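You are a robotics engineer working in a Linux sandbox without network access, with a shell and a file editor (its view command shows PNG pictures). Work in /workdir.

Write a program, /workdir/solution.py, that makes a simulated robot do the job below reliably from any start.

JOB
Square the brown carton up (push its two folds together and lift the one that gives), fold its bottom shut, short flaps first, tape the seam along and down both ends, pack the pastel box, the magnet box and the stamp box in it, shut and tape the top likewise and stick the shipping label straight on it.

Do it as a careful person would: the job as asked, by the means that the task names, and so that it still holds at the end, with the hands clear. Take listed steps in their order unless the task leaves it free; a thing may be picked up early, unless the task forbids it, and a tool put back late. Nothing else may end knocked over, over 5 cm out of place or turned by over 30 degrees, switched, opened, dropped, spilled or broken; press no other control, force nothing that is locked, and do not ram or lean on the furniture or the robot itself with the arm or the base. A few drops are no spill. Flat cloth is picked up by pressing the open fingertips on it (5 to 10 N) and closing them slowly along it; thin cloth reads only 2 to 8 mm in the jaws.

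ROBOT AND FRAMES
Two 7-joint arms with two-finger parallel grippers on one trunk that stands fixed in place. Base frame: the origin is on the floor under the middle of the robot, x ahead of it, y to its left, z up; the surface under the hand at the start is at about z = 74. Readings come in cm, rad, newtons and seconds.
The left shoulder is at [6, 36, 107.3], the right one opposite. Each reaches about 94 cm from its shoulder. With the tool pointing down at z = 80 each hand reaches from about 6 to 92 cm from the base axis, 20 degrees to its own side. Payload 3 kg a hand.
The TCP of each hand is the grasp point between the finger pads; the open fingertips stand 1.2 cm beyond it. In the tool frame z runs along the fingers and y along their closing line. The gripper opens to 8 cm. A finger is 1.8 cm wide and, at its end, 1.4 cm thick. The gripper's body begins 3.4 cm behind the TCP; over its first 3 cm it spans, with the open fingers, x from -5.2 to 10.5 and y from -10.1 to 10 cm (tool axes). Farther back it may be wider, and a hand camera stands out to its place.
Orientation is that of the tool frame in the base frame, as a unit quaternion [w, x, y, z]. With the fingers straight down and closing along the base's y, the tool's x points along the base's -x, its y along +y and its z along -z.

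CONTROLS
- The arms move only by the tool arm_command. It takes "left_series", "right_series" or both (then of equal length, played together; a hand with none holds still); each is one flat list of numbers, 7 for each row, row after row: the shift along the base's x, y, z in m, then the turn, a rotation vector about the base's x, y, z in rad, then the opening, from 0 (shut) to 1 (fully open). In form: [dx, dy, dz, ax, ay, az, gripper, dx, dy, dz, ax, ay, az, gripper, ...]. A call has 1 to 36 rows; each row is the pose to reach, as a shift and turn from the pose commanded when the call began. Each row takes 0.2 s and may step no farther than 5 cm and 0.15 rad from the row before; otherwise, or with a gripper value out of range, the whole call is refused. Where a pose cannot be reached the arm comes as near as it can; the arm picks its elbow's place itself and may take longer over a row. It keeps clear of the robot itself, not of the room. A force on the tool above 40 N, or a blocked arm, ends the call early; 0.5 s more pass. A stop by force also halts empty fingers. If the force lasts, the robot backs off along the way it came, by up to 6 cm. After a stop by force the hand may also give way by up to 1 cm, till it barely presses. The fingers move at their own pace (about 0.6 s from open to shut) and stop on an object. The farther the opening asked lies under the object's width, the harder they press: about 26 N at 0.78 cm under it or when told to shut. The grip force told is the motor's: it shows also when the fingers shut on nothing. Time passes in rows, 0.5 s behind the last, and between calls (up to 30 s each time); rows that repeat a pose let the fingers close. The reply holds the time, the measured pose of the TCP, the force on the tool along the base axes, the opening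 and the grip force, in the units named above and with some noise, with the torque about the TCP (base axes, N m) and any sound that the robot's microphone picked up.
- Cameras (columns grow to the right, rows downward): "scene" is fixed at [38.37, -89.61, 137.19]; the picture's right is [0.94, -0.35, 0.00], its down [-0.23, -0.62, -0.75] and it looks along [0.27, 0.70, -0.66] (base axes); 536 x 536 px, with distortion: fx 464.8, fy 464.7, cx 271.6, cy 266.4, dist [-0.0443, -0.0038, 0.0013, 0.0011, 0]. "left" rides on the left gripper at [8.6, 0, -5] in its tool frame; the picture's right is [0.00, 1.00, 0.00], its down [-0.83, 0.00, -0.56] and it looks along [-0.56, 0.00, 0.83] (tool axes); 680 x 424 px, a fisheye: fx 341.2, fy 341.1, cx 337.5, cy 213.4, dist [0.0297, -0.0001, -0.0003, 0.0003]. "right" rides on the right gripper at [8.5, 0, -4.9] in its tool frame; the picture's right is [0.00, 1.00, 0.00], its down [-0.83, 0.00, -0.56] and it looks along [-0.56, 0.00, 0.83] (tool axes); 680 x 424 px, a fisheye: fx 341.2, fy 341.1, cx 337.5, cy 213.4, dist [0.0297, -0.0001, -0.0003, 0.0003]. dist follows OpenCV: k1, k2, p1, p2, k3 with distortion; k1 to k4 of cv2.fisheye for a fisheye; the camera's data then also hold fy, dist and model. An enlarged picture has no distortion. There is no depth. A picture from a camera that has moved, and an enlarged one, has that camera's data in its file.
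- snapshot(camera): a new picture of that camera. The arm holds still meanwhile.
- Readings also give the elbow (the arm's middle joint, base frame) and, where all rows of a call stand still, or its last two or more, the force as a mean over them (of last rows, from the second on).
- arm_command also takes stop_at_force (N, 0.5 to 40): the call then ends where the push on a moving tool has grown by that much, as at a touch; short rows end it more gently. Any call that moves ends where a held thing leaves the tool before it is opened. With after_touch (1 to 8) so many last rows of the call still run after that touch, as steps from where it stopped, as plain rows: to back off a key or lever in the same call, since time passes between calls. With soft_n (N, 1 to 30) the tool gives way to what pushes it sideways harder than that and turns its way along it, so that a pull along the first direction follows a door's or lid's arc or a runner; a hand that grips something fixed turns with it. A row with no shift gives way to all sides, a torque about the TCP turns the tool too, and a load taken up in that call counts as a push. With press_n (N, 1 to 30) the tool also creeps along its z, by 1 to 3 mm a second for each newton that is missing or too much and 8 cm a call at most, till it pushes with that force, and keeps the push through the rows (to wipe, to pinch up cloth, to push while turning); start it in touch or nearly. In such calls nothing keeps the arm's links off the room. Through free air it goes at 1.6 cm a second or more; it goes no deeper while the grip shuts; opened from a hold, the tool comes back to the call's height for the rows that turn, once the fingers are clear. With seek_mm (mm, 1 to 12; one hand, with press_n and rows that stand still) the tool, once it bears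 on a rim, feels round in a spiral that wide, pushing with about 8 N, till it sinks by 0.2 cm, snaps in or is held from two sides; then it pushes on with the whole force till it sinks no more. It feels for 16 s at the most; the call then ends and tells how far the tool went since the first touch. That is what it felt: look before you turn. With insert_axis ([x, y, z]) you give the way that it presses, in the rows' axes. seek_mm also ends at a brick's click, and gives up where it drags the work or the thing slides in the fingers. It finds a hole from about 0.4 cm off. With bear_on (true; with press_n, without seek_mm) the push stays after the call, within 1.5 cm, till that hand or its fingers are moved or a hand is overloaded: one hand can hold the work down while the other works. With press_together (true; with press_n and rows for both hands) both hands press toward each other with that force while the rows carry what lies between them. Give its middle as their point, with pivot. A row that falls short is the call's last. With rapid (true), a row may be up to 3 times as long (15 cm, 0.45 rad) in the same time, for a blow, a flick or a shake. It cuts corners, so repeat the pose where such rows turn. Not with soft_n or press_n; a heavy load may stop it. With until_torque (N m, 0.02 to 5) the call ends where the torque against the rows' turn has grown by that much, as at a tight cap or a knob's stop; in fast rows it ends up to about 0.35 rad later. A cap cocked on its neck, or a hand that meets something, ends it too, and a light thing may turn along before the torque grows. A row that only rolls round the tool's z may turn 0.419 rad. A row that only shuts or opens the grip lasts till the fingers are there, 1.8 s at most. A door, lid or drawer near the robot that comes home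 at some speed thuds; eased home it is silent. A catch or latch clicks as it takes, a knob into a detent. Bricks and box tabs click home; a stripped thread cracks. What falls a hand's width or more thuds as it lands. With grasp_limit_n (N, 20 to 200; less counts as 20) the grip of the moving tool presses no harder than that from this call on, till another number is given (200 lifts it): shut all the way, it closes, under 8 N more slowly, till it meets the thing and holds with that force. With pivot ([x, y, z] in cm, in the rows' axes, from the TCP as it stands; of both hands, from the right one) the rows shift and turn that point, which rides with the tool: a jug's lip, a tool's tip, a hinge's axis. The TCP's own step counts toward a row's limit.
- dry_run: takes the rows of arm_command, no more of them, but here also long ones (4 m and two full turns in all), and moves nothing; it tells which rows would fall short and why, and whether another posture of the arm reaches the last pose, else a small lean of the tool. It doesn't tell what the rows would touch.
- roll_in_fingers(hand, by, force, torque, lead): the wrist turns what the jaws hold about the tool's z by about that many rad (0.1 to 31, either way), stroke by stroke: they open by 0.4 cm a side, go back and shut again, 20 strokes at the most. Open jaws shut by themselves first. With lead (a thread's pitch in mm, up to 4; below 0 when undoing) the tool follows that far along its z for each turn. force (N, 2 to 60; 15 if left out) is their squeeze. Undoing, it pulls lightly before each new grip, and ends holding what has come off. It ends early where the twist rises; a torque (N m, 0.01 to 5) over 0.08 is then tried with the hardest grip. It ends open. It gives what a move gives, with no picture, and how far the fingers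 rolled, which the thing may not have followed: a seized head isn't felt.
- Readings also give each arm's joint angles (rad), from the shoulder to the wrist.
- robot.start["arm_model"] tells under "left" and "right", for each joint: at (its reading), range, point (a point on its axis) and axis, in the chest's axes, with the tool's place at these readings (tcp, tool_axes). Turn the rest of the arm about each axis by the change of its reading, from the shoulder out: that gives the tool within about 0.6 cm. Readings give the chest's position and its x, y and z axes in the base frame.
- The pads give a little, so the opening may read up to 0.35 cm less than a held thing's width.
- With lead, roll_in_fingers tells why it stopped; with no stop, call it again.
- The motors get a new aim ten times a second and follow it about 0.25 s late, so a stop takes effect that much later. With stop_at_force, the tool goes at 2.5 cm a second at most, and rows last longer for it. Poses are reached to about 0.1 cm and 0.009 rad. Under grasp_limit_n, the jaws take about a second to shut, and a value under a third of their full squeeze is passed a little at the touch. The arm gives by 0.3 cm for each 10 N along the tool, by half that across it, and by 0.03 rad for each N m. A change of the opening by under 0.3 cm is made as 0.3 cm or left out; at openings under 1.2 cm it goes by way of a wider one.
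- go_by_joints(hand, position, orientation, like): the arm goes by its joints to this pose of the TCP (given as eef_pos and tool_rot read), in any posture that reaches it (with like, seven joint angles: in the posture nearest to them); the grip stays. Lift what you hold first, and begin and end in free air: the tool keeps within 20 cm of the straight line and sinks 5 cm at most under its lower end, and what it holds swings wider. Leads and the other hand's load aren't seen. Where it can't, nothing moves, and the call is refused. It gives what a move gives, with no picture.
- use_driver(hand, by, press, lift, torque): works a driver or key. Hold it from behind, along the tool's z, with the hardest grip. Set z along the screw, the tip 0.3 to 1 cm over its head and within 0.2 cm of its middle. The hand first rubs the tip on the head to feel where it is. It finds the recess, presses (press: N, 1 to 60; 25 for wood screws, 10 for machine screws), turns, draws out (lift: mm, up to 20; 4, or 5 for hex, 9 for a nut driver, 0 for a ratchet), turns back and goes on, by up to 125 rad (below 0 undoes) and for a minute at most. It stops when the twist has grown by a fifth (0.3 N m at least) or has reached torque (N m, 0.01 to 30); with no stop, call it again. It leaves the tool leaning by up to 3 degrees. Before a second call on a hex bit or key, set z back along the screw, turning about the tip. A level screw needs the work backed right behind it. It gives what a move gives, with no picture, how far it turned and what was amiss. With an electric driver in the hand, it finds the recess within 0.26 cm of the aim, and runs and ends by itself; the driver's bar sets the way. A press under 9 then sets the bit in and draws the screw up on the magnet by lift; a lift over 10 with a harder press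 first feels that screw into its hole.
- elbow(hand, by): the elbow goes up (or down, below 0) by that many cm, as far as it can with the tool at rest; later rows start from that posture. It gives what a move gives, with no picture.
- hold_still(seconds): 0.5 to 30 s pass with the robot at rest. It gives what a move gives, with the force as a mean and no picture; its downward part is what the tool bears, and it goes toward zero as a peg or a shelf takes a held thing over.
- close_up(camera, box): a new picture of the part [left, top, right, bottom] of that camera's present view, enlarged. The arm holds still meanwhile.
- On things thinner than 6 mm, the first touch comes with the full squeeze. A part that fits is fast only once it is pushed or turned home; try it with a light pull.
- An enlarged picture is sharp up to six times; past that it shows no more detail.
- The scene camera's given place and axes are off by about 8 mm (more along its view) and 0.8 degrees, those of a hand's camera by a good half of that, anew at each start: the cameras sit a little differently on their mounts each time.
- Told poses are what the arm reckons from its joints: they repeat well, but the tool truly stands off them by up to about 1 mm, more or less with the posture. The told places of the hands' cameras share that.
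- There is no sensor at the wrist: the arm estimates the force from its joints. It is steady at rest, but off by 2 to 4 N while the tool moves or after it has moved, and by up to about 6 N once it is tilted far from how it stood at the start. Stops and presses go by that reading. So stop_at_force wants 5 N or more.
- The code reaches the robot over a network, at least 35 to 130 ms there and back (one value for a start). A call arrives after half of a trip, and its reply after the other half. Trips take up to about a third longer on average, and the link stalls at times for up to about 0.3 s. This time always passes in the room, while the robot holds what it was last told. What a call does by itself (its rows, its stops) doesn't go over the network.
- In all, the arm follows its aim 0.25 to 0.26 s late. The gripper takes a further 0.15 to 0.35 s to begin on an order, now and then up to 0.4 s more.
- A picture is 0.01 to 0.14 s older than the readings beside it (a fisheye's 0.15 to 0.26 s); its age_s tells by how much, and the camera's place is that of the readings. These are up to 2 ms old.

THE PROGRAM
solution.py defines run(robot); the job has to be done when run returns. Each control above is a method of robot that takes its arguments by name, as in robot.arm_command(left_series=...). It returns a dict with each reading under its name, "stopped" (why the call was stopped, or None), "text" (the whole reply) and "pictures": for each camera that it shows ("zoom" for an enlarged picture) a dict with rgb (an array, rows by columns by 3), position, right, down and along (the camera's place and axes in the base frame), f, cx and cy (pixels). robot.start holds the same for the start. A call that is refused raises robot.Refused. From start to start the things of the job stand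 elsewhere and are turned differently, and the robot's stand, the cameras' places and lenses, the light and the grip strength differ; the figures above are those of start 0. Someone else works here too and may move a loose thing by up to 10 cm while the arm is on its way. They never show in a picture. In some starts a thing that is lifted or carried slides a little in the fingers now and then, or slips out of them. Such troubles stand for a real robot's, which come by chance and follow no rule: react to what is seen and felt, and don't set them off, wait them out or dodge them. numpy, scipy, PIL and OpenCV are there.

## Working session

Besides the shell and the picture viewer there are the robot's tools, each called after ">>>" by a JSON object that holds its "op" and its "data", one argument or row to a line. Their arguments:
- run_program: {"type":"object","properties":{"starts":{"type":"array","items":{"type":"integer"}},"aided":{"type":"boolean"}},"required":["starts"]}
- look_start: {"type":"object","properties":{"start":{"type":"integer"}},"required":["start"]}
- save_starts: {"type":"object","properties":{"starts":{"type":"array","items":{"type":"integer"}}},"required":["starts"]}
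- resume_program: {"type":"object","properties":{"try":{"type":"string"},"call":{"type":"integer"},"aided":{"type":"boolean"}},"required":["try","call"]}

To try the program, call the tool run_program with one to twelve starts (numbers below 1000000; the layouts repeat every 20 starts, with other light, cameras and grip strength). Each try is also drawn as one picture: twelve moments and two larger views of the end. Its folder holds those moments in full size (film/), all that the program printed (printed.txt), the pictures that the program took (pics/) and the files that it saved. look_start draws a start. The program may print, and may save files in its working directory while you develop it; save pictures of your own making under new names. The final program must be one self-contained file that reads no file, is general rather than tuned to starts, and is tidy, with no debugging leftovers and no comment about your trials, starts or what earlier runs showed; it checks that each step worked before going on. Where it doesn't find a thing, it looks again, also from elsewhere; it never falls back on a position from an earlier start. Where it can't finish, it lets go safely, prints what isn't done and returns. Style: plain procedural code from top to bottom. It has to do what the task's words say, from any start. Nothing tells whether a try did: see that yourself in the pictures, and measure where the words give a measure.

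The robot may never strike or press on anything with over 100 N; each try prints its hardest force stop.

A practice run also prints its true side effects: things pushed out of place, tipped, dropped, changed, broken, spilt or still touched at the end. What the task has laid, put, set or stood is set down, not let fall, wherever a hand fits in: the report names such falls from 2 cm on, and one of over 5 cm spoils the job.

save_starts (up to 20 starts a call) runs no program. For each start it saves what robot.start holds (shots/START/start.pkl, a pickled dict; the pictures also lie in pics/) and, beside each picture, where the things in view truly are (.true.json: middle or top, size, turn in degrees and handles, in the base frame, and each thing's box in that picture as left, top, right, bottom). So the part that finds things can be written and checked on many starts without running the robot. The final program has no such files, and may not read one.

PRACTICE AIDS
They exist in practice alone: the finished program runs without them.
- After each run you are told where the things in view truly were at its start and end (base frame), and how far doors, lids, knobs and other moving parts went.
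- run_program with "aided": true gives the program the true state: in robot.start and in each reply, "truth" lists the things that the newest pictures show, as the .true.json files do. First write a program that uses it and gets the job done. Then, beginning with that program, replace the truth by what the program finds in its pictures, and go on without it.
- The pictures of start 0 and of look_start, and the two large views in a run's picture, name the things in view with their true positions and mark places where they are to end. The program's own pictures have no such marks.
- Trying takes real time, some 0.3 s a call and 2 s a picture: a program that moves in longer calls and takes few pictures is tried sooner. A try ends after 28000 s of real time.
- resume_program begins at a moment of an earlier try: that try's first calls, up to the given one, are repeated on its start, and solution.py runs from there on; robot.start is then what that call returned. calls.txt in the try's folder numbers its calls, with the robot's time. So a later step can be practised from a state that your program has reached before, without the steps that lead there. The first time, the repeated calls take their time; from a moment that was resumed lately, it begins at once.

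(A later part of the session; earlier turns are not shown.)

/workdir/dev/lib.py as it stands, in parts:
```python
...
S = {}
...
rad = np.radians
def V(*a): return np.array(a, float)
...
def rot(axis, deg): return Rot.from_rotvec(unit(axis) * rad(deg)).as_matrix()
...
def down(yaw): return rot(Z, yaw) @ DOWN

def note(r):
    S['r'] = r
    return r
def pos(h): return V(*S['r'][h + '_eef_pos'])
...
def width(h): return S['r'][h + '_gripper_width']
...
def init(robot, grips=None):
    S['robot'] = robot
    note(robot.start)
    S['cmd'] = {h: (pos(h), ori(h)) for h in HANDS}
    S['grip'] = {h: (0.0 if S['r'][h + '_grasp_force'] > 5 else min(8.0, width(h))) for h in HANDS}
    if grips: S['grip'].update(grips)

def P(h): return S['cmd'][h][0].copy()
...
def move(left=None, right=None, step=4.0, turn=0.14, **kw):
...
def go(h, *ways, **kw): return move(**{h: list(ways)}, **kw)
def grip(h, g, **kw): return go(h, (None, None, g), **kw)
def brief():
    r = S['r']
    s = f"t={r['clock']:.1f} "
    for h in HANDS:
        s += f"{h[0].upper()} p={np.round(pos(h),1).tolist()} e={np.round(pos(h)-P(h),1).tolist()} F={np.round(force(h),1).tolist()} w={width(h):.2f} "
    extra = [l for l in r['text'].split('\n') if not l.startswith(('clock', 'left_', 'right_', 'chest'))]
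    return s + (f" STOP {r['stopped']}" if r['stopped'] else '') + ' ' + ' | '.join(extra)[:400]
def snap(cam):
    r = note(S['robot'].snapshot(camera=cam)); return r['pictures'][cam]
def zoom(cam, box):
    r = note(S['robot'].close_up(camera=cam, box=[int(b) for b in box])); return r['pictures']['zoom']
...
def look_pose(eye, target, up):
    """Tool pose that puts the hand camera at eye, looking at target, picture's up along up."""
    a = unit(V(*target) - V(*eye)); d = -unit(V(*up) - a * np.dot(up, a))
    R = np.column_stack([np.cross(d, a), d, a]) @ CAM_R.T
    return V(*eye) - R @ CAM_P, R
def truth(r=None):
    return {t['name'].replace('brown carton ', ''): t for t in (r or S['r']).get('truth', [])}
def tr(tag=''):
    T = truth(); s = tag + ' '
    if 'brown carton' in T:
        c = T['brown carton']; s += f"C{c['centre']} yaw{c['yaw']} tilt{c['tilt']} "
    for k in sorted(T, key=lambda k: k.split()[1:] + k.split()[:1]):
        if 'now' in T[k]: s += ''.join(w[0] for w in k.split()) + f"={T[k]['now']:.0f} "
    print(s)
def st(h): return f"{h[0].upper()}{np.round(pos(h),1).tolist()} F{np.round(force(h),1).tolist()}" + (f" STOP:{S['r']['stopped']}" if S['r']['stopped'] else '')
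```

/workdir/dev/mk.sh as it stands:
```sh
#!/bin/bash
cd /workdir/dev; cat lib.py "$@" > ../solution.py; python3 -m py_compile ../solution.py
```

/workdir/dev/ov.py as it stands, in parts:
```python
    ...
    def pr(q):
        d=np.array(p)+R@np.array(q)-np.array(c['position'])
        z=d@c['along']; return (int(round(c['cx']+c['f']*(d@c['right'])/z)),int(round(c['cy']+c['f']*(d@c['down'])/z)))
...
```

>>> {"op": "run_program", "data": {
  "starts": [0,16],
  "aided": true
}}

```text
start 0: the program ran to its end; ended at 2 s after 3 calls; force stops 0; side effects: none; picture: runs/006_start0/film.png
truly, at the start (base frame, cm): brown carton middle [61.0, -26.5, 74.2], turned -90.0 degrees; pastel box middle [48.6, -7.0, 75.3], turned 79.0 degrees; brown carton inside top [56.6, -26.5, 81.8], turned -90.0 degrees; magnet box middle [56.2, 10.5, 75.6], turned -86.0 degrees; stamp box middle [58.4, -8.4, 75.8], turned 36.0 degrees; shipping label middle [72.0, 2.5, 81.5], turned -90.0 degrees; label feeder middle [74.6, 2.5, 77.7], turned -90.0 degrees; brown carton back bottom flap middle [52.1, -41.5, 75.1], turned to 0.0 degrees (shut 90.0, open 0.0); brown carton back wall middle [61.0, -41.5, 75.1], turned to 178.0 degrees (shut 90.0, open 0.0); brown carton right bottom flap middle [52.5, -45.0, 74.4], turned to -0.0 degrees (shut 90.0, open 0.0); brown carton right wall middle [61.0, -45.0, 74.4], turned to 2.0 degrees (shut 90.0, open 0.0); brown carton back top flap middle [69.9, -41.5, 75.1], turned to 0.0 degrees (shut 90.0, open 0.0); brown carton right top flap middle [69.5, -45.0, 74.4], turned to -0.0 degrees (shut 90.0, open 0.0); brown carton front bottom flap middle [52.1, -26.5, 74.2], turned to 0.0 degrees (shut 90.0, open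 0.0); brown carton left bottom flap middle [52.5, -23.0, 74.8], turned to 0.0 degrees (shut 90.0, open 0.0); brown carton left wall middle [61.0, -23.0, 74.8], turned to 2.0 degrees (shut 90.0, open 0.0)
truly, at the end (base frame, cm): brown carton middle [61.0, -26.5, 74.2], turned -90.0 degrees; pastel box middle [48.6, -7.0, 75.3], turned 79.0 degrees; brown carton inside top [56.6, -26.5, 81.8], turned -90.0 degrees; magnet box middle [56.2, 10.5, 75.6], turned -86.0 degrees; stamp box middle [58.4, -8.4, 75.8], turned 36.0 degrees; shipping label middle [72.0, 2.5, 81.5], turned -90.0 degrees; brown carton back bottom flap middle [52.1, -41.5, 75.1], turned to 0.0 degrees (shut 90.0, open 0.0); brown carton right bottom flap middle [52.5, -45.0, 74.4], turned to -0.0 degrees (shut 90.0, open 0.0)
truly, parts that move: brown carton back bottom flap turns from 90 (shut) to 0 (open) degrees: 0 at the start, 0 to 0 on the way, 0 at the end; brown carton back wall turns from 90 (shut) to 0 (open) degrees: 178 at the start, 178 to 178 on the way, 178 at the end; brown carton right bottom flap turns from 90 (shut) to 0 (open) degrees: -0 at the start, -0 to -0 on the way, -0 at the end; brown carton right wall turns from 90 (shut) to 0 (open) degrees: 2 at the start, 2 to 2 on the way, 2 at the end; brown carton back top flap turns from 90 (shut) to 0 (open) degrees: 0 at the start, 0 to 0 on the way, 0 at the end; brown carton right top flap turns from 90 (shut) to 0 (open) degrees: -0 at the start, -0 to -0 on the way, -0 at the end; brown carton front bottom flap turns from 90 (shut) to 0 (open) degrees: 0 at the start, 0 to 0 on the way, 0 at the end; brown carton left bottom flap turns from 90 (shut) to 0 (open) degrees: 0 at the start, 0 to 0 on the way, 0 at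 the end

start 16: the program ran to its end; ended at 2 s after 3 calls; force stops 0; side effects: none; picture: runs/006_start16/film.png
truly, at the start (base frame, cm): brown carton middle [42.2, -21.8, 74.2], turned -7.0 degrees; pastel box middle [36.4, 0.9, 75.3], turned -51.0 degrees; brown carton inside top [41.6, -26.3, 81.8], turned -7.0 degrees; magnet box middle [47.5, 17.6, 75.6], turned 38.0 degrees; stamp box middle [50.7, 4.5, 75.8], turned -24.0 degrees; shipping label middle [60.1, 10.9, 81.5], turned -96.0 degrees; brown carton back bottom flap middle [56.0, -32.5, 75.1], turned to 0.0 degrees (shut 90.0, open 0.0); brown carton front bottom flap middle [41.1, -30.6, 74.2], turned to 0.0 degrees (shut 90.0, open 0.0); brown carton left bottom flap middle [37.7, -29.8, 74.8], turned to 0.0 degrees (shut 90.0, open 0.0); brown carton right bottom flap middle [59.5, -32.5, 74.4], turned to -0.0 degrees (shut 90.0, open 0.0); brown carton back wall middle [57.1, -23.7, 75.1], turned to 178.0 degrees (shut 90.0, open 0.0); brown carton left wall middle [38.7, -21.4, 74.8], turned to 2.0 degrees (shut 90.0, open 0.0); label feeder middle [62.7, 10.7, 77.7], turned -96.0 degrees; brown carton back top flap middle [58.2, -14.9, 75.1], turned to 0.0 degrees (shut 90.0, open 0.0); red tape gun middle [47.9, -55.6, 76.9], turned 10.0 degrees; brown carton front top flap middle [43.3, -13.0, 74.2], turned to 0.0 degrees (shut 90.0, open 0.0)
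truly, at the end (base frame, cm): brown carton middle [42.2, -21.8, 74.2], turned -7.0 degrees; pastel box middle [36.4, 0.9, 75.3], turned -51.0 degrees; brown carton inside top [41.6, -26.3, 81.8], turned -7.0 degrees; magnet box middle [47.5, 17.6, 75.6], turned 38.0 degrees; stamp box middle [50.7, 4.5, 75.8], turned -24.0 degrees; shipping label middle [60.1, 10.9, 81.5], turned -96.0 degrees; red tape gun middle [47.9, -55.6, 76.9], turned 10.0 degrees; label feeder middle [62.7, 10.7, 77.7], turned -96.0 degrees
truly, parts that move: brown carton back bottom flap turns from 90 (shut) to 0 (open) degrees: 0 at the start, 0 to 0 on the way, 0 at the end; brown carton front bottom flap turns from 90 (shut) to 0 (open) degrees: 0 at the start, 0 to 0 on the way, 0 at the end; brown carton left bottom flap turns from 90 (shut) to 0 (open) degrees: 0 at the start, 0 to 0 on the way, 0 at the end; brown carton right bottom flap turns from 90 (shut) to 0 (open) degrees: -0 at the start, -0 to -0 on the way, -0 at the end; brown carton back wall turns from 90 (shut) to 0 (open) degrees: 178 at the start, 178 to 178 on the way, 178 at the end; brown carton left wall turns from 90 (shut) to 0 (open) degrees: 2 at the start, 2 to 2 on the way, 2 at the end; brown carton back top flap turns from 90 (shut) to 0 (open) degrees: 0 at the start, 0 to 0 on the way, 0 at the end; brown carton front top flap turns from 90 (shut) to 0 (open) degrees: 0 at the start, 0 to 0 on the way, 0 at the end
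```

```bash
cd /workdir/dev; cat >> lib.py <<'EOF'

def project(pic, pts):
    d = np.asarray(pts, float) - pic['position']
    x, y, z = d @ pic['right'], d @ pic['down'], d @ pic['along']
    k = pic.get('dist')
    if pic.get('model') == 'fisheye':
        r = np.hypot(x, y) + 1e-9
        t = np.arctan2(r, z); t2 = t * t
        s = t * (1 + t2 * (k[0] + t2 * (k[1] + t2 * (k[2] + t2 * k[3])))) / r
        a, b = x * s, y * s
        bad = t > 1.25
    else:
        bad = z < 1
        z = np.maximum(z, 1)
        a, b = x / z, y / z
        if k is not None:
            r2 = a * a + b * b
            bad = bad | (r2 > 2)
            s = 1 + r2 * (k[0] + r2 * (k[1] + r2 * k[4]))
            a, b = a * s + 2 * k[2] * a * b + k[3] * (r2 + 2 * a * a), b * s + k[2] * (r2 + 2 * b * b) + 2 * k[3] * a * b
    uv = np.stack([pic['cx'] + pic['f'] * a, pic['cy'] + pic.get('fy', pic['f']) * b], -1)
    return np.where(np.asarray(bad)[..., None], -1e4, uv)
def sample(pic, pts):
    uv = project(pic, pts).astype(np.float32)
    return cv2.remap(pic['rgb'], uv[..., 0], uv[..., 1], cv2.INTER_LINEAR)
def plan_view(pic, z, x0, x1, y0, y1, res):
    """rows run from x1 down to x0, columns from y1 to y0"""
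    xs = np.arange(x1, x0, -res); ys = np.arange(y1, y0, -res)
    g = np.stack(np.broadcast_arrays(xs[:, None], ys[None, :], float(z)), -1)
    return sample(pic, g)
EOF
cat > lay.py <<'EOF'
from lib import *
import pickle
out=[]
for i in range(20):
    s=pickle.load(open(f'../shots/{i}/start.pkl','rb'))
    res=0.3
    ims={c:plan_view(s['pictures'][c],74.5,20,110,-90,45,res) for c in ['scene','left','right']}
    im=ims['scene'].copy()
    ys=np.arange(45,-90,-res)
    for c in ['left','right']:
        p=dict(s['pictures'][c]); rgb=p['rgb'].copy(); rgb[300:,:220]=0; rgb[300:,440:]=0; rgb[:3]=0; p['rgb']=rgb
        v=plan_view(p,74.5,20,110,-90,45,res)
        m=(cv2.erode(v.max(2),np.ones((3,3)))>0)&(abs(ys-p['position'][1])<24)[None,:]
        im[m]=v[m]
    im=np.ascontiguousarray(im)
    for x in range(20,111,10):
        for y in range(-90,46,10):
            cv2.circle(im,(int((45-y)/res),int((110-x)/res)),3 if (x==50 and y==0) else 1,(255,0,0) if x==50 or y==0 else (0,0,255),-1)
    cv2.putText(im,str(i),(5,20),0,0.7,(0,255,255),2)
    out.append(im)
W=np.vstack([np.hstack(out[i:i+4]) for i in range(0,20,4)])
cv2.imwrite('../pics/m.png',W[...,::-1]); print(W.shape)
EOF
python3 lay.py
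```

```text
(1500, 1800, 3)
```

View /workdir/pics/m.png

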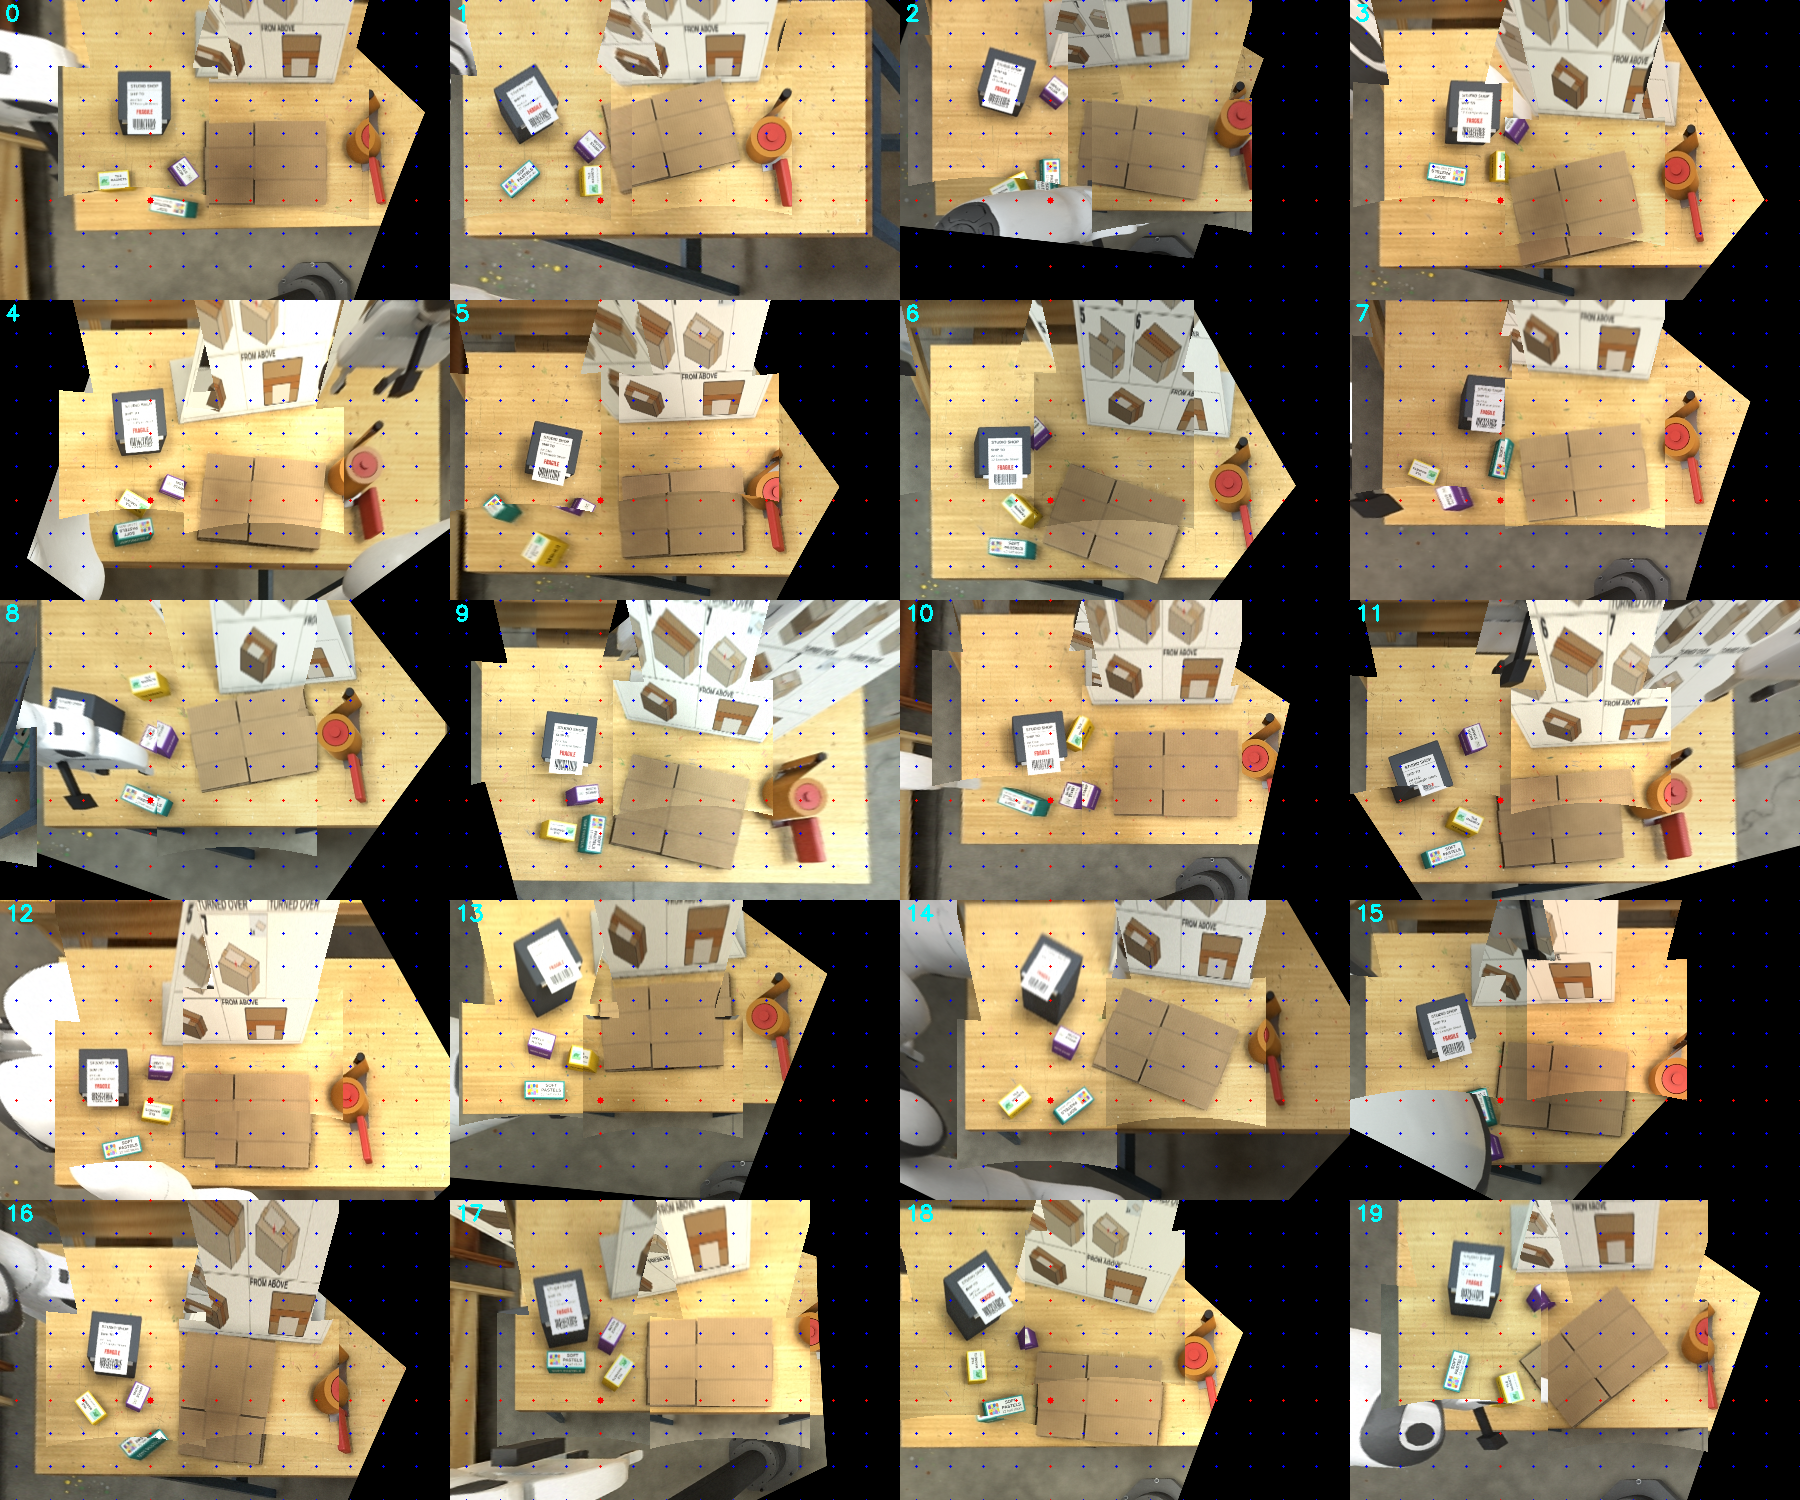

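```bash
cd /workdir/dev; cat > e2.py <<'EOF'
def run(robot):
    init(robot)
    RL=down(-90); RR=rot(X,12)@down(90)
    x=45.0
    move(left=[(V(x,-8.3,90),RL,5),(V(x,-8.3,75.4),RL,5)], right=[(V(x,-49.5,95),RR,5),(V(x,-49.5,75.5),RR,5)])
    print(st('left'),st('right')); snap('scene'); tr()
    go('left',(V(x,-9.3,75.4),)); tr()
    r=go('right',(V(x,-46,75.5),),stop_at_force=8); tr(st('left')+st('right'))
    p0=pos('right')
    for a in [3,6,10,20,30,45]:
        go('right',(p0+V(0,15*(1-np.cos(rad(a))),15*np.sin(rad(a))),),step=1.0)
        tr(f"{a} {st('left')} {st('right')}")
    snap('scene'); tr()
    for a in [30,20]:
        go('right',(p0+V(0,15*(1-np.cos(rad(a))),15*np.sin(rad(a))),),step=1.0)
        tr(f"{a} {st('left')} {st('right')}")
    go('right',(P('right')+V(0,-5,0),)); tr()
    note(robot.hold_still(seconds=5)); tr()
EOF
./mk.sh e2.py
```

```text
(no output)
```

>>> {"op": "run_program", "data": {
  "starts": [12],
  "aided": true
}}

```text
start 12: the program ran to its end; ended at 23 s after 15 calls; force stops 1, the hardest at 40 N; side effects: none; picture: runs/007_start12/film.png
truly, at the start (base frame, cm): brown carton middle [45.3, -21.1, 74.2], turned -91.0 degrees; pastel box middle [35.9, 8.7, 75.3], turned -77.0 degrees; brown carton inside top [40.8, -21.0, 81.8], turned -91.0 degrees; magnet box middle [46.0, -1.3, 75.6], turned 80.0 degrees; stamp box middle [59.0, -2.4, 75.8], turned 85.0 degrees; shipping label middle [51.2, 12.8, 81.5], turned -90.0 degrees; brown carton back top flap middle [53.8, -36.3, 75.1], turned to 0.0 degrees (shut 90.0, open 0.0); brown carton back wall middle [44.9, -36.1, 75.1], turned to 178.0 degrees (shut 90.0, open 0.0); carton leaflet middle [76.6, -24.3, 87.3], turned -90.0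 degrees; brown carton right wall middle [44.9, -39.6, 74.4], turned to 2.0 degrees (shut 90.0, open 0.0); brown carton front top flap middle [54.1, -21.3, 74.2], turned to 0.0 degrees (shut 90.0, open 0.0); brown carton left top flap middle [53.8, -17.8, 74.8], turned to 0.0 degrees (shut 90.0, open 0.0); label feeder middle [53.8, 12.8, 77.7], turned -90.0 degrees; brown carton left wall middle [45.3, -17.6, 74.8], turned to 2.0 degrees (shut 90.0, open 0.0); brown carton back bottom flap middle [36.1, -35.9, 75.1], turned to 0.0 degrees (shut 90.0, open 0.0); brown carton right bottom flap middle [36.4, -39.4, 74.4], turned to -0.0 degrees (shut 90.0, open 0.0)
truly, at the end (base frame, cm): brown carton middle [45.5, -21.0, 74.2], turned -90.0 degrees; pastel box middle [35.9, 8.7, 75.3], turned -77.0 degrees; brown carton inside top [41.0, -21.0, 81.8], turned -90.0 degrees; magnet box middle [46.0, -1.3, 75.6], turned 80.0 degrees; stamp box middle [59.0, -2.4, 75.8], turned 85.0 degrees; shipping label middle [51.2, 12.8, 81.5], turned -90.0 degrees; brown carton left wall middle [45.5, -17.5, 74.8], turned to 2.0 degrees (shut 90.0, open 0.0); red tape gun middle [48.1, -60.7, 76.9], turned 10.0 degrees; brown carton left bottom flap middle [37.0, -17.5, 74.8], turned to 0.0 degrees (shut 90.0, open 0.0); brown carton left top flap middle [54.0, -17.5, 74.8], turned to 0.0 degrees (shut 90.0, open 0.0); brown carton right wall middle [45.5, -39.5, 74.4], turned to 2.0 degrees (shut 90.0, open 0.0); brown carton front bottom flap middle [36.6, -21.0, 74.2], turned to 0.0 degrees (shut 90.0, open 0.0); brown carton front top flap middle [54.4, -21.0, 74.2], turned to 0.0 degrees (shut 90.0, open 0.0); brown carton right bottom flap middle [37.0, -39.5, 74.4],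 turned to -0.0 degrees (shut 90.0, open 0.0); brown carton right top flap middle [54.0, -39.5, 74.4], turned to -0.0 degrees (shut 90.0, open 0.0); brown carton back wall middle [45.5, -36.0, 75.1], turned to 178.0 degrees (shut 90.0, open 0.0)
truly, parts that move: brown carton back top flap turns from 90 (shut) to 0 (open) degrees: 0 at the start, 0 to 0 on the way, 0 at the end; brown carton back wall turns from 90 (shut) to 0 (open) degrees: 178 at the start, 178 to 178 on the way, 178 at the end; brown carton right wall turns from 90 (shut) to 0 (open) degrees: 2 at the start, 2 to 2 on the way, 2 at the end; brown carton front top flap turns from 90 (shut) to 0 (open) degrees: 0 at the start, 0 to 0 on the way, 0 at the end; brown carton left top flap turns from 90 (shut) to 0 (open) degrees: 0 at the start, 0 to 0 on the way, 0 at the end; brown carton left wall turns from 90 (shut) to 0 (open) degrees: 2 at the start, 2 to 2 on the way, 2 at the end; brown carton back bottom flap turns from 90 (shut) to 0 (open) degrees: 0 at the start, 0 to 0 on the way, 0 at the end; brown carton right bottom flap turns from 90 (shut) to 0 (open) degrees: -0 at the start, -0 to -0 on the way, -0 at the end
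): the force on the tool passed its limit at 40 N (the readings are from after the stop); the commanded pose is now the measured one
 C[45.3, -21.1, 74.2] yaw-91.0 tilt0 bbf=0 fbf=0 lbf=0 rbf=-0 btf=0 ftf=0 ltf=0 bw=178 lw=2 
 C[45.3, -21.3, 74.2] yaw-91.0 tilt0 bbf=0 fbf=0 lbf=0 rbf=-0 btf=0 ftf=0 ltf=0 bw=178 lw=2 
L[45.0, -9.1, 75.4] F[-0.4, 2.6, -0.1] STOP:stopped in row 1 (right hand): the force on the tool changed by as much as was asked; the commanded pose now lies on the row's line, as far along as the tool gotR[45.0, -48.0, 76.0] F[-0.8, -1.4, -0.3] STOP:stopped in row 1 (right hand): the force on the tool changed by as much as was asked; the commanded pose now lies on the row's line, as far along as the tool got C[45.5, -20.9, 74.2] yaw-90.0 tilt0 bbf=0 fbf=0 lbf=0 rbf=-0 btf=0 ftf=0 ltf=0 bw=178 lw=2 
3 L[45.1, -9.1, 75.4] F[-0.4, 0.7, -0.5] R[44.9, -48.0, 76.8] F[-0.1, 1.2, -1.4] C[45.5, -21.0, 74.2] yaw-90.0 tilt0 bbf=0 fbf=0 lbf=0 rbf=-0 btf=0 ftf=0 ltf=0 bw=178 lw=2 
6 L[45.1, -9.1, 75.4] F[-0.5, 0.6, -0.4] R[45.0, -47.8, 77.6] F[-0.4, 0.4, -1.5] C[45.5, -21.0, 74.2] yaw-90.0 tilt0 bbf=0 fbf=0 lbf=0 rbf=-0 btf=0 ftf=0 ltf=0 bw=178 lw=2 
10 L[45.1, -9.1, 75.4] F[-0.4, 0.6, -0.5] R[45.0, -47.8, 78.6] F[-1.4, -0.2, -1.0] C[45.5, -21.0, 74.2] yaw-90.0 tilt0 bbf=0 fbf=0 lbf=0 rbf=-0 btf=0 ftf=0 ltf=0 bw=178 lw=2 
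20 L[45.1, -9.1, 75.4] F[-0.5, 0.6, -0.5] R[44.9, -47.1, 81.1] F[-1.0, -1.1, -1.6] C[45.5, -21.0, 74.2] yaw-90.0 tilt0 bbf=0 fbf=0 lbf=0 rbf=-0 btf=0 ftf=0 ltf=0 bw=178 lw=2 
30 L[45.1, -9.1, 75.4] F[-0.6, 0.6, -0.6] R[44.9, -46.0, 83.5] F[-0.3, 0.0, -1.6] C[45.5, -21.0, 74.2] yaw-90.0 tilt0 bbf=0 fbf=0 lbf=0 rbf=-0 btf=0 ftf=0 ltf=0 bw=178 lw=2 
45 L[45.1, -9.1, 75.4] F[-0.6, 0.4, -1.1] R[45.0, -43.6, 86.6] F[-1.1, 0.1, -1.1] C[45.5, -21.0, 74.2] yaw-90.0 tilt0 bbf=0 fbf=0 lbf=0 rbf=-0 btf=0 ftf=0 ltf=0 bw=178 lw=2 
 C[45.5, -21.0, 74.2] yaw-90.0 tilt0 bbf=0 fbf=0 lbf=0 rbf=-0 btf=0 ftf=0 ltf=0 bw=178 lw=2 rw=2 
30 L[45.0, -9.1, 75.4] F[-0.6, 0.4, -1.1] R[45.0, -46.0, 83.5] F[-0.9, 0.7, 0.8] C[45.5, -21.0, 74.2] yaw-90.0 tilt0 bbf=0 fbf=0 lbf=0 rbf=-0 btf=0 ftf=0 ltf=0 bw=178 lw=2 rw=2 
20 L[45.1, -9.1, 75.4] F[-0.9, 0.5, -1.2] R[45.0, -47.1, 81.2] F[-1.9, 0.6, 1.3] C[45.5, -21.0, 74.2] yaw-90.0 tilt0 bbf=0 fbf=0 lbf=0 rbf=-0 ftf=0 ltf=0 bw=178 lw=2 rw=2 
 C[45.5, -21.0, 74.2] yaw-90.0 tilt0 bbf=0 fbf=0 lbf=0 rbf=-0 ftf=0 ltf=0 bw=178 lw=2 rw=2 
 C[45.5, -21.0, 74.2] yaw-90.0 tilt0 bbf=0 fbf=0 lbf=0 rbf=-0 ftf=0 ltf=0 bw=178 lw=2 rw=2
```

```bash
cd /workdir/dev; sed -i "s/def st(h): .*/def st(h): return f\"{h[0].upper()}{np.round(pos(h),2).tolist()} F{np.round(force(h),1).tolist()} \" + ('STOP ' if S['r']['stopped'] else '')/" lib.py; cat > e2.py <<'EOF'
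def run(robot):
    init(robot)
    RL=down(-90); RR=down(90)
    x=45.0
    move(left=[(V(x,-8.3,90),RL,5),(V(x,-8.3,76),RL,5)], right=[(V(x,-49,95),RR,5),(V(x,-49,76),RR,5)])
    go('left',(V(x,-8.3,74.5),),stop_at_force=6,step=0.2); print(st('left'))
    go('right',(V(x,-49,74.5),),stop_at_force=6,step=0.2); print(st('right'))
    zl=pos('left')[2]+0.15; zr=pos('right')[2]+0.15
    move(left=[(V(x,-8.3,zl),),(V(x,-9.2,zl),)],right=[(V(x,-49,zr),),(V(x,-48.6,zr),)]); snap('scene'); tr()
    r=go('right',(V(x,-46,zr),),stop_at_force=12,step=0.2); tr(st('left')+st('right'))
    p0=P('right')
    for a in [2,4,6,10,20,30,45]:
        go('right',(p0+V(0,15*(np.cos(rad(2))-np.cos(rad(a+2))),15*np.sin(rad(a))),),step=1.0)
        tr(f"{a} {st('left')} {st('right')}")
    snap('scene'); tr()
    for a in [30,20]:
        go('right',(p0+V(0,15*(1-np.cos(rad(a))),15*np.sin(rad(a))),),step=1.0)
        tr(f"{a} {st('right')}")
    go('right',(P('right')+V(0,-3,0),)); tr()
    note(robot.hold_still(seconds=5)); tr()
EOF
./mk.sh e2.py
```

```text
(no output)
```

>>> {"op": "run_program", "data": {
  "starts": [12],
  "aided": true
}}

```text
start 12: the program ran to its end; ended at 28 s after 18 calls; force stops 1, the hardest at 45 N; side effects: none; picture: runs/008_start12/film.png
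truly, at the start (base frame, cm): brown carton middle [45.3, -21.1, 74.2], turned -91.0 degrees; pastel box middle [35.9, 8.7, 75.3], turned -77.0 degrees; brown carton inside top [40.8, -21.0, 81.8], turned -91.0 degrees; magnet box middle [46.0, -1.3, 75.6], turned 80.0 degrees; stamp box middle [59.0, -2.4, 75.8], turned 85.0 degrees; shipping label middle [51.2, 12.8, 81.5], turned -90.0 degrees; brown carton back top flap middle [53.8, -36.3, 75.1], turned to 0.0 degrees (shut 90.0, open 0.0); brown carton back wall middle [44.9, -36.1, 75.1], turned to 178.0 degrees (shut 90.0, open 0.0); carton leaflet middle [76.6, -24.3, 87.3], turned -90.0 degrees; brown carton right wall middle [44.9, -39.6, 74.4], turned to 2.0 degrees (shut 90.0, open 0.0); brown carton front top flap middle [54.1, -21.3, 74.2], turned to 0.0 degrees (shut 90.0, open 0.0); brown carton left top flap middle [53.8, -17.8, 74.8], turned to 0.0 degrees (shut 90.0, open 0.0); label feeder middle [53.8, 12.8, 77.7], turned -90.0 degrees; brown carton left wall middle [45.3, -17.6, 74.8], turned to 2.0 degrees (shut 90.0, open 0.0); brown carton back bottom flap middle [36.1, -35.9, 75.1], turned to 0.0 degrees (shut 90.0, open 0.0); brown carton right bottom flap middle [36.4, -39.4, 74.4], turned to -0.0 degrees (shut 90.0, open 0.0)
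truly, at the end (base frame, cm): brown carton middle [45.6, -19.8, 74.2], turned -90.0 degrees; pastel box middle [35.9, 8.7, 75.3], turned -77.0 degrees; brown carton inside top [41.2, -19.8, 81.9], turned -90.0 degrees; magnet box middle [46.0, -1.3, 75.6], turned 80.0 degrees; stamp box middle [59.0, -2.4, 75.8], turned 85.0 degrees; shipping label middle [51.2, 12.8, 81.5], turned -90.0 degrees; brown carton left wall middle [45.6, -16.3, 74.8], turned to 2.0 degrees (shut 90.0, open 0.0); brown carton left bottom flap middle [37.1, -16.3, 74.8], turned to 0.1 degrees (shut 90.0, open 0.0); red tape gun middle [47.9, -60.6, 76.9], turned 10.0 degrees; brown carton left top flap middle [54.1, -16.3, 74.8], turned to 0.1 degrees (shut 90.0, open 0.0); brown carton right wall middle [45.6, -38.3, 74.4], turned to 2.0 degrees (shut 90.0, open 0.0); brown carton front bottom flap middle [36.7, -19.8, 74.2], turned to -0.0 degrees (shut 90.0, open 0.0); brown carton right bottom flap middle [37.1, -38.3, 74.4], turned to 0.0 degrees (shut 90.0, open 0.0); brown carton front top flap middle [54.5, -19.8, 74.2], turned to -0.0 degrees (shut 90.0, open 0.0); brown carton right top flap middle [54.1, -38.3, 74.4], turned to 0.1 degrees (shut 90.0, open 0.0); brown carton back wall middle [45.6, -34.8, 75.1], turned to 178.0 degrees (shut 90.0, open 0.0)
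truly, parts that move: brown carton back top flap turns from 90 (shut) to 0 (open) degrees: 0 at the start, 0 to 0.3 on the way, 0.3 at the end; brown carton back wall turns from 90 (shut) to 0 (open) degrees: 178 at the start, 178 to 178 on the way, 178 at the end; brown carton right wall turns from 90 (shut) to 0 (open) degrees: 2 at the start, 2 to 2 on the way, 2 at the end; brown carton front top flap turns from 90 (shut) to 0 (open) degrees: 0 at the start, 0 to 0 on the way, -0 at the end; brown carton left top flap turns from 90 (shut) to 0 (open) degrees: 0 at the start, 0 to 0.1 on the way, 0.1 at the end; brown carton left wall turns from 90 (shut) to 0 (open) degrees: 2 at the start, 2 to 2.1 on the way, 2 at the end; brown carton back bottom flap turns from 90 (shut) to 0 (open) degrees: 0 at the start, 0 to 0.3 on the way, 0.3 at the end; brown carton right bottom flap turns from 90 (shut) to 0 (open) degrees: -0 at the start, -0 to -0 on the way, 0 at the end
L[45.06, -8.3, 75.24] F[0.3, -1.0, 0.8] STOP 
R[45.01, -49.03, 75.23] F[-1.5, -0.4, 0.3] STOP 
 C[45.3, -21.2, 74.2] yaw-91.0 tilt0 bbf=0 fbf=0 lbf=0 btf=0 ftf=0 ltf=0 bw=178 lw=2 
L[44.93, -8.87, 75.37] F[-1.1, 0.3, 0.1] STOP R[45.03, -47.64, 75.42] F[0.2, -3.2, 0.3] STOP  C[45.4, -20.8, 74.2] yaw-90.0 tilt0 bbf=0 fbf=0 lbf=0 btf=0 ftf=0 ltf=0 bw=178 lw=2 
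2 L[44.91, -8.85, 75.36] F[-1.4, 1.4, 0.3]  R[44.92, -47.62, 75.8] F[-0.2, -3.6, -1.1]  C[45.4, -20.7, 74.3] yaw-91.0 tilt1 bbf=0 fbf=0 lbf=0 btf=0 ftf=0 ltf=0 bw=178 lw=2 
4 L[44.93, -8.85, 75.36] F[-1.3, 1.2, -0.5]  R[44.93, -47.59, 76.44] F[0.1, -2.8, -1.9]  C[45.4, -20.7, 74.5] yaw-91.0 tilt2 bbf=0 fbf=0 lbf=0 btf=0 ftf=0 ltf=0 bw=178 lw=2 
6 L[44.93, -8.82, 75.36] F[-1.5, 2.1, 0.1]  R[44.94, -47.55, 76.88] F[0.8, -3.9, -2.9]  C[45.4, -20.7, 74.6] yaw-91.0 tilt2 bbf=0 fbf=0 lbf=0 btf=0 ftf=0 ltf=0 bw=178 lw=2 
10 L[44.94, -8.79, 75.35] F[-1.6, 3.3, 0.0]  R[44.96, -47.43, 77.98] F[-0.2, -5.2, -1.2]  C[45.4, -20.7, 74.9] yaw-91.0 tilt4 bbf=0 fbf=0 lbf=0 btf=0 ftf=0 ltf=0 bw=178 lw=2 
20 L[44.96, -8.57, 75.35] F[-1.9, 8.6, 1.0]  R[44.95, -46.92, 80.51] F[-1.0, -12.4, 1.1]  C[45.4, -20.4, 75.7] yaw-91.0 tilt8 bbf=0 fbf=0 lbf=0 btf=0 ftf=0 ltf=0 bw=178 lw=2 
30 L[45.0, -8.21, 75.33] F[-2.1, 17.5, 3.5]  R[44.98, -46.08, 83.07] F[0.5, -23.2, 3.8]  C[45.5, -19.9, 76.4] yaw-91.0 tilt12 bbf=0 fbf=0 lbf=0 btf=0 ftf=0 ltf=0 bw=178 lw=2 
45 L[45.06, -7.79, 75.33] F[-0.6, -0.2, -0.6] STOP  R[45.05, -44.92, 85.36] F[-1.1, 1.0, -0.4] STOP  C[45.6, -19.8, 74.2] yaw-90.0 tilt0 bbf=0 fbf=-0 lbf=0 btf=0 ftf=-0 ltf=0 bw=178 lw=2 
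 C[45.6, -19.8, 74.2] yaw-90.0 tilt0 bbf=0 fbf=-0 lbf=0 btf=0 ftf=-0 ltf=0 bw=178 lw=2 rw=2 
30 R[45.07, -45.78, 82.9] F[-0.1, 0.9, -0.3]  C[45.6, -19.8, 74.2] yaw-90.0 tilt0 bbf=0 fbf=-0 lbf=0 btf=0 ftf=-0 ltf=0 bw=178 lw=2 rw=2 
20 R[45.04, -46.84, 80.52] F[-0.3, 1.3, -0.9]  C[45.6, -19.8, 74.2] yaw-90.0 tilt0 bbf=0 fbf=-0 lbf=0 btf=0 ftf=-0 ltf=0 bw=178 lw=2 rw=2 
 C[45.6, -19.8, 74.2] yaw-90.0 tilt0 bbf=0 fbf=-0 lbf=0 btf=0 ftf=-0 ltf=0 bw=178 lw=2 rw=2 
 C[45.6, -19.8, 74.2] yaw-90.0 tilt0 bbf=0 fbf=-0 lbf=0 btf=0 ftf=-0 ltf=0 bw=178 lw=2 rw=2
```

```bash
cd /workdir/dev; cat ../runs/008_start12/calls.txt | head -8; cat > e2.py <<'EOF'
def run(robot):
    init(robot)
    tr(st('left')+st('right'))
    p0=P('left')+V(0,-0.6,0); q0=P('right')+V(0,0.5,0)
    move(left=[(p0,)],right=[(q0,)]); tr(st('left')+st('right'))
    for a in [2,4,6,10,15,20,30,45]:
        go('left',(p0+V(0,-22*(np.cos(rad(2))-np.cos(rad(a+2))),22*np.sin(rad(a))),),step=1.0)
        tr(f"{a} {st('left')} {st('right')}")
        if S['r']['stopped']: break
    snap('scene'); tr()
    for a in [35,25]:
        go('left',(p0+V(0,-22*(np.cos(rad(2))-np.cos(rad(a+2))),22*np.sin(rad(a))),),step=1.0)
        tr(f"{a} {st('left')}")
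    go('left',(P('left')+V(0,6,0),)); tr()
    note(robot.hold_still(seconds=5)); tr()
EOF
./mk.sh e2.py
```

```text
1 4.0 s arm_command
2 6.0 s arm_command
3 8.0 s arm_command
4 9.1 s arm_command
5 9.2 s snapshot
6 11.5 s arm_command
7 12.3 s arm_command
8 13.2 s arm_command
```

>>> {"op": "resume_program", "data": {
  "try": "runs/008_start12",
  "call": 6,
  "aided": true
}}

```text
start 12: the program ran to its end; ended at 31 s after 14 calls; force stops 0; side effects: none; picture: runs/009_start12/film.png
truly, at the start (base frame, cm): brown carton middle [45.3, -21.1, 74.2], turned -91.0 degrees; pastel box middle [35.9, 8.7, 75.3], turned -77.0 degrees; brown carton inside top [40.8, -21.0, 81.8], turned -91.0 degrees; magnet box middle [46.0, -1.3, 75.6], turned 80.0 degrees; stamp box middle [59.0, -2.4, 75.8], turned 85.0 degrees; shipping label middle [51.2, 12.8, 81.5], turned -90.0 degrees; brown carton back top flap middle [53.8, -36.3, 75.1], turned to 0.0 degrees (shut 90.0, open 0.0); brown carton back wall middle [44.9, -36.1, 75.1], turned to 178.0 degrees (shut 90.0, open 0.0); carton leaflet middle [76.6, -24.3, 87.3], turned -90.0 degrees; brown carton right wall middle [44.9, -39.6, 74.4], turned to 2.0 degrees (shut 90.0, open 0.0); brown carton front top flap middle [54.1, -21.3, 74.2], turned to 0.0 degrees (shut 90.0, open 0.0); brown carton left top flap middle [53.8, -17.8, 74.8], turned to 0.0 degrees (shut 90.0, open 0.0); label feeder middle [53.8, 12.8, 77.7], turned -90.0 degrees; brown carton left wall middle [45.3, -17.6, 74.8], turned to 2.0 degrees (shut 90.0, open 0.0); brown carton back bottom flap middle [36.1, -35.9, 75.1], turned to 0.0 degrees (shut 90.0, open 0.0); brown carton right bottom flap middle [36.4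, -39.4, 74.4], turned to -0.0 degrees (shut 90.0, open 0.0)
truly, at the end (base frame, cm): brown carton middle [45.2, -20.0, 74.2], turned -90.0 degrees; pastel box middle [35.9, 8.7, 75.3], turned -77.0 degrees; brown carton inside top [40.8, -20.0, 81.9], turned -90.0 degrees; magnet box middle [46.0, -1.3, 75.6], turned 80.0 degrees; stamp box middle [59.0, -2.4, 75.8], turned 85.0 degrees; shipping label middle [51.2, 12.8, 81.5], turned -90.0 degrees; brown carton right wall middle [45.2, -38.3, 76.0], turned to 14.3 degrees (shut 90.0, open 0.0); brown carton right bottom flap middle [36.7, -38.3, 76.0], turned to 0.0 degrees (shut 90.0, open 0.0); brown carton right top flap middle [53.7, -38.3, 76.0], turned to 0.1 degrees (shut 90.0, open 0.0); brown carton back wall middle [45.2, -34.5, 78.3], turned to 165.7 degrees (shut 90.0, open 0.0); brown carton left wall middle [45.2, -16.2, 76.4], turned to 14.3 degrees (shut 90.0, open 0.0); red tape gun middle [47.9, -60.6, 76.9], turned 10.0 degrees; brown carton left bottom flap middle [36.7, -16.2, 76.4], turned to 0.1 degrees (shut 90.0, open 0.0); brown carton back bottom flap middle [36.3, -34.5, 78.3], turned to 0.0 degrees (shut 90.0, open 0.0); brown carton left top flap middle [53.7, -16.2, 76.4], turned to 0.1 degrees (shut 90.0, open 0.0); brown carton back top flap middle [54.1, -34.5, 78.3], turned to 0.0 degrees (shut 90.0, open 0.0)
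truly, parts that move: brown carton back top flap turns from 90 (shut) to 0 (open) degrees: 0 at the start, 0 to 0 on the way, 0 at the end; brown carton back wall turns from 90 (shut) to 0 (open) degrees: 178 at the start, 130.5 to 178 on the way, 165.7 at the end; brown carton right wall turns from 90 (shut) to 0 (open) degrees: 2 at the start, 2 to 49.5 on the way, 14.3 at the end; brown carton front top flap turns from 90 (shut) to 0 (open) degrees: 0 at the start, -0.1 to 0 on the way, -0.1 at the end; brown carton left top flap turns from 90 (shut) to 0 (open) degrees: 0 at the start, 0 to 0.1 on the way, 0.1 at the end; brown carton left wall turns from 90 (shut) to 0 (open) degrees: 2 at the start, 2 to 49.5 on the way, 14.3 at the end; brown carton back bottom flap turns from 90 (shut) to 0 (open) degrees: 0 at the start, 0 to 0 on the way, 0 at the end; brown carton right bottom flap turns from 90 (shut) to 0 (open) degrees: -0 at the start, -0 to -0 on the way, 0 at the end
L[44.93, -8.87, 75.36] F[-1.1, 0.3, 0.1] STOP R[45.04, -47.64, 75.45] F[0.2, -3.2, 0.3] STOP  C[45.4, -20.8, 74.2] yaw-90.0 tilt0 bbf=0 fbf=0 lbf=0 rbf=-0 btf=0 ltf=0 bw=178 lw=2 rw=2 
L[45.01, -8.95, 75.36] F[-3.3, 14.4, 3.9] R[44.89, -47.66, 75.41] F[0.9, -16.5, 0.6]  C[45.4, -20.8, 74.2] yaw-91.0 tilt0 bbf=0 fbf=0 lbf=0 rbf=-0 btf=0 ltf=0 bw=178 lw=2 rw=2 
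2 L[44.97, -8.97, 75.84] F[-1.8, 14.7, -2.8]  R[44.89, -47.65, 75.33] F[0.9, -16.4, -0.9]  C[45.4, -20.8, 74.5] yaw-91.0 tilt1 bbf=0 fbf=0 lbf=0 rbf=-0 btf=0 ltf=0 bw=178 lw=2 rw=2 
4 L[44.99, -8.98, 76.61] F[-1.7, 16.1, -3.4]  R[44.88, -47.66, 75.33] F[0.7, -17.3, -1.2]  C[45.4, -20.8, 75.0] yaw-91.0 tilt2 bbf=0 fbf=0 lbf=0 rbf=-0 btf=0 ltf=0 bw=178 lw=2 rw=2 
6 L[44.98, -9.05, 77.41] F[-1.3, 16.5, -2.7]  R[44.89, -47.67, 75.34] F[0.6, -17.9, -1.3]  C[45.4, -20.9, 75.2] yaw-91.0 tilt5 bbf=0 fbf=0 lbf=0 rbf=-0 btf=0 ltf=0 bw=173 lw=7 rw=7 
10 L[44.97, -9.29, 79.01] F[-0.9, 18.5, -1.0]  R[44.9, -47.75, 75.34] F[0.4, -18.9, -1.5]  C[45.4, -21.0, 76.0] yaw-91.0 tilt10 bbf=0 fbf=0 lbf=0 rbf=-0 btf=0 ltf=0 bw=169 lw=11 rw=11 
15 L[45.06, -9.72, 80.93] F[-1.5, 19.2, -0.2]  R[44.89, -47.8, 75.33] F[0.7, -20.4, -1.8]  C[45.5, -21.2, 76.9] yaw-91.0 tilt15 bbf=0 fbf=0 lbf=0 rbf=-0 btf=0 ltf=0 bw=164 lw=16 rw=16 
20 L[45.13, -10.33, 82.9] F[-1.9, 23.1, 4.6]  R[44.88, -47.84, 75.37] F[0.5, -21.9, -1.8]  C[45.5, -21.5, 77.9] yaw-91.0 tilt20 bbf=0 fbf=0 lbf=0 rbf=-0 btf=0 ltf=0 bw=158 lw=22 rw=22 
30 L[45.18, -12.1, 86.64] F[-2.2, 24.1, 9.0]  R[44.85, -47.92, 75.34] F[0.2, -24.0, -1.8]  C[45.5, -22.4, 79.8] yaw-91.0 tilt31 bbf=0 fbf=0 lbf=0 rbf=0 btf=0 ltf=0 bw=148 lw=32 rw=32 
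45 L[45.2, -16.07, 91.66] F[-1.0, 19.3, 14.8]  R[44.84, -47.96, 75.37] F[-0.3, -24.7, -1.6]  C[45.5, -24.3, 82.3] yaw-91.0 tilt47 bbf=0 fbf=0 lbf=0 rbf=0 btf=0 ltf=0 bw=130 lw=50 rw=50 
 C[45.5, -24.3, 82.3] yaw-91.0 tilt47 bbf=0 fbf=0 lbf=0 rbf=0 btf=0 ftf=0 ltf=0 bw=130 lw=50 
35 L[45.2, -13.32, 88.57] F[-1.9, 18.8, 13.2]  C[45.5, -22.9, 80.7] yaw-91.0 tilt36 bbf=0 fbf=0 lbf=0 rbf=0 btf=0 ftf=0 ltf=0 bw=141 lw=39 
25 L[45.23, -11.16, 84.96] F[-1.9, 22.4, 10.6]  C[45.5, -21.9, 78.9] yaw-91.0 tilt25 bbf=0 fbf=0 lbf=0 rbf=0 btf=0 ftf=0 ltf=0 bw=152 lw=28 
 C[45.2, -20.0, 74.2] yaw-90.0 tilt0 bbf=0 fbf=-0 lbf=0 rbf=0 btf=0 ftf=-0 ltf=0 bw=166 lw=14 
 C[45.2, -20.0, 74.2] yaw-90.0 tilt0 bbf=0 fbf=-0 lbf=0 rbf=0 btf=0 ftf=-0 ltf=0 bw=166 lw=14
```

```bash
cd /workdir/dev; cat > e5.py <<'EOF'
def run(robot):
    init(robot)
    c=V(47.9,-60.6,76.9); G=rot(Z,10)
    g=lambda *a: c+G@V(*a)
    go('right',look_pose(g(13,-3,20),g(13,-3,0),-G[:,0]))
    zoom('right',[237,113,437,313])
    go('right',look_pose(g(-3,-2,30),g(-3,-2,0),-G[:,0]))
    zoom('right',[137,13,537,413])
    R=down(10)
    go('right',(g(-6,-1.7,8),R),(g(-6,-1.7,0.0),R))
    print(st('right'))
    grip('right',0); print(brief(), S['r']['right_grasp_force'])
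    snap('right'); print(truth().get('red tape gun'))
    go('right',(g(-6,-1.7,10),R),step=1.5)
    r=note(robot.hold_still(seconds=1)); print(st('right'), r['right_wrist_torque'], width('right')); print(truth().get('red tape gun'))
    snap('scene'); print(truth().get('red tape gun'))
EOF
./mk.sh e5.py
```

```text
(no output)
```

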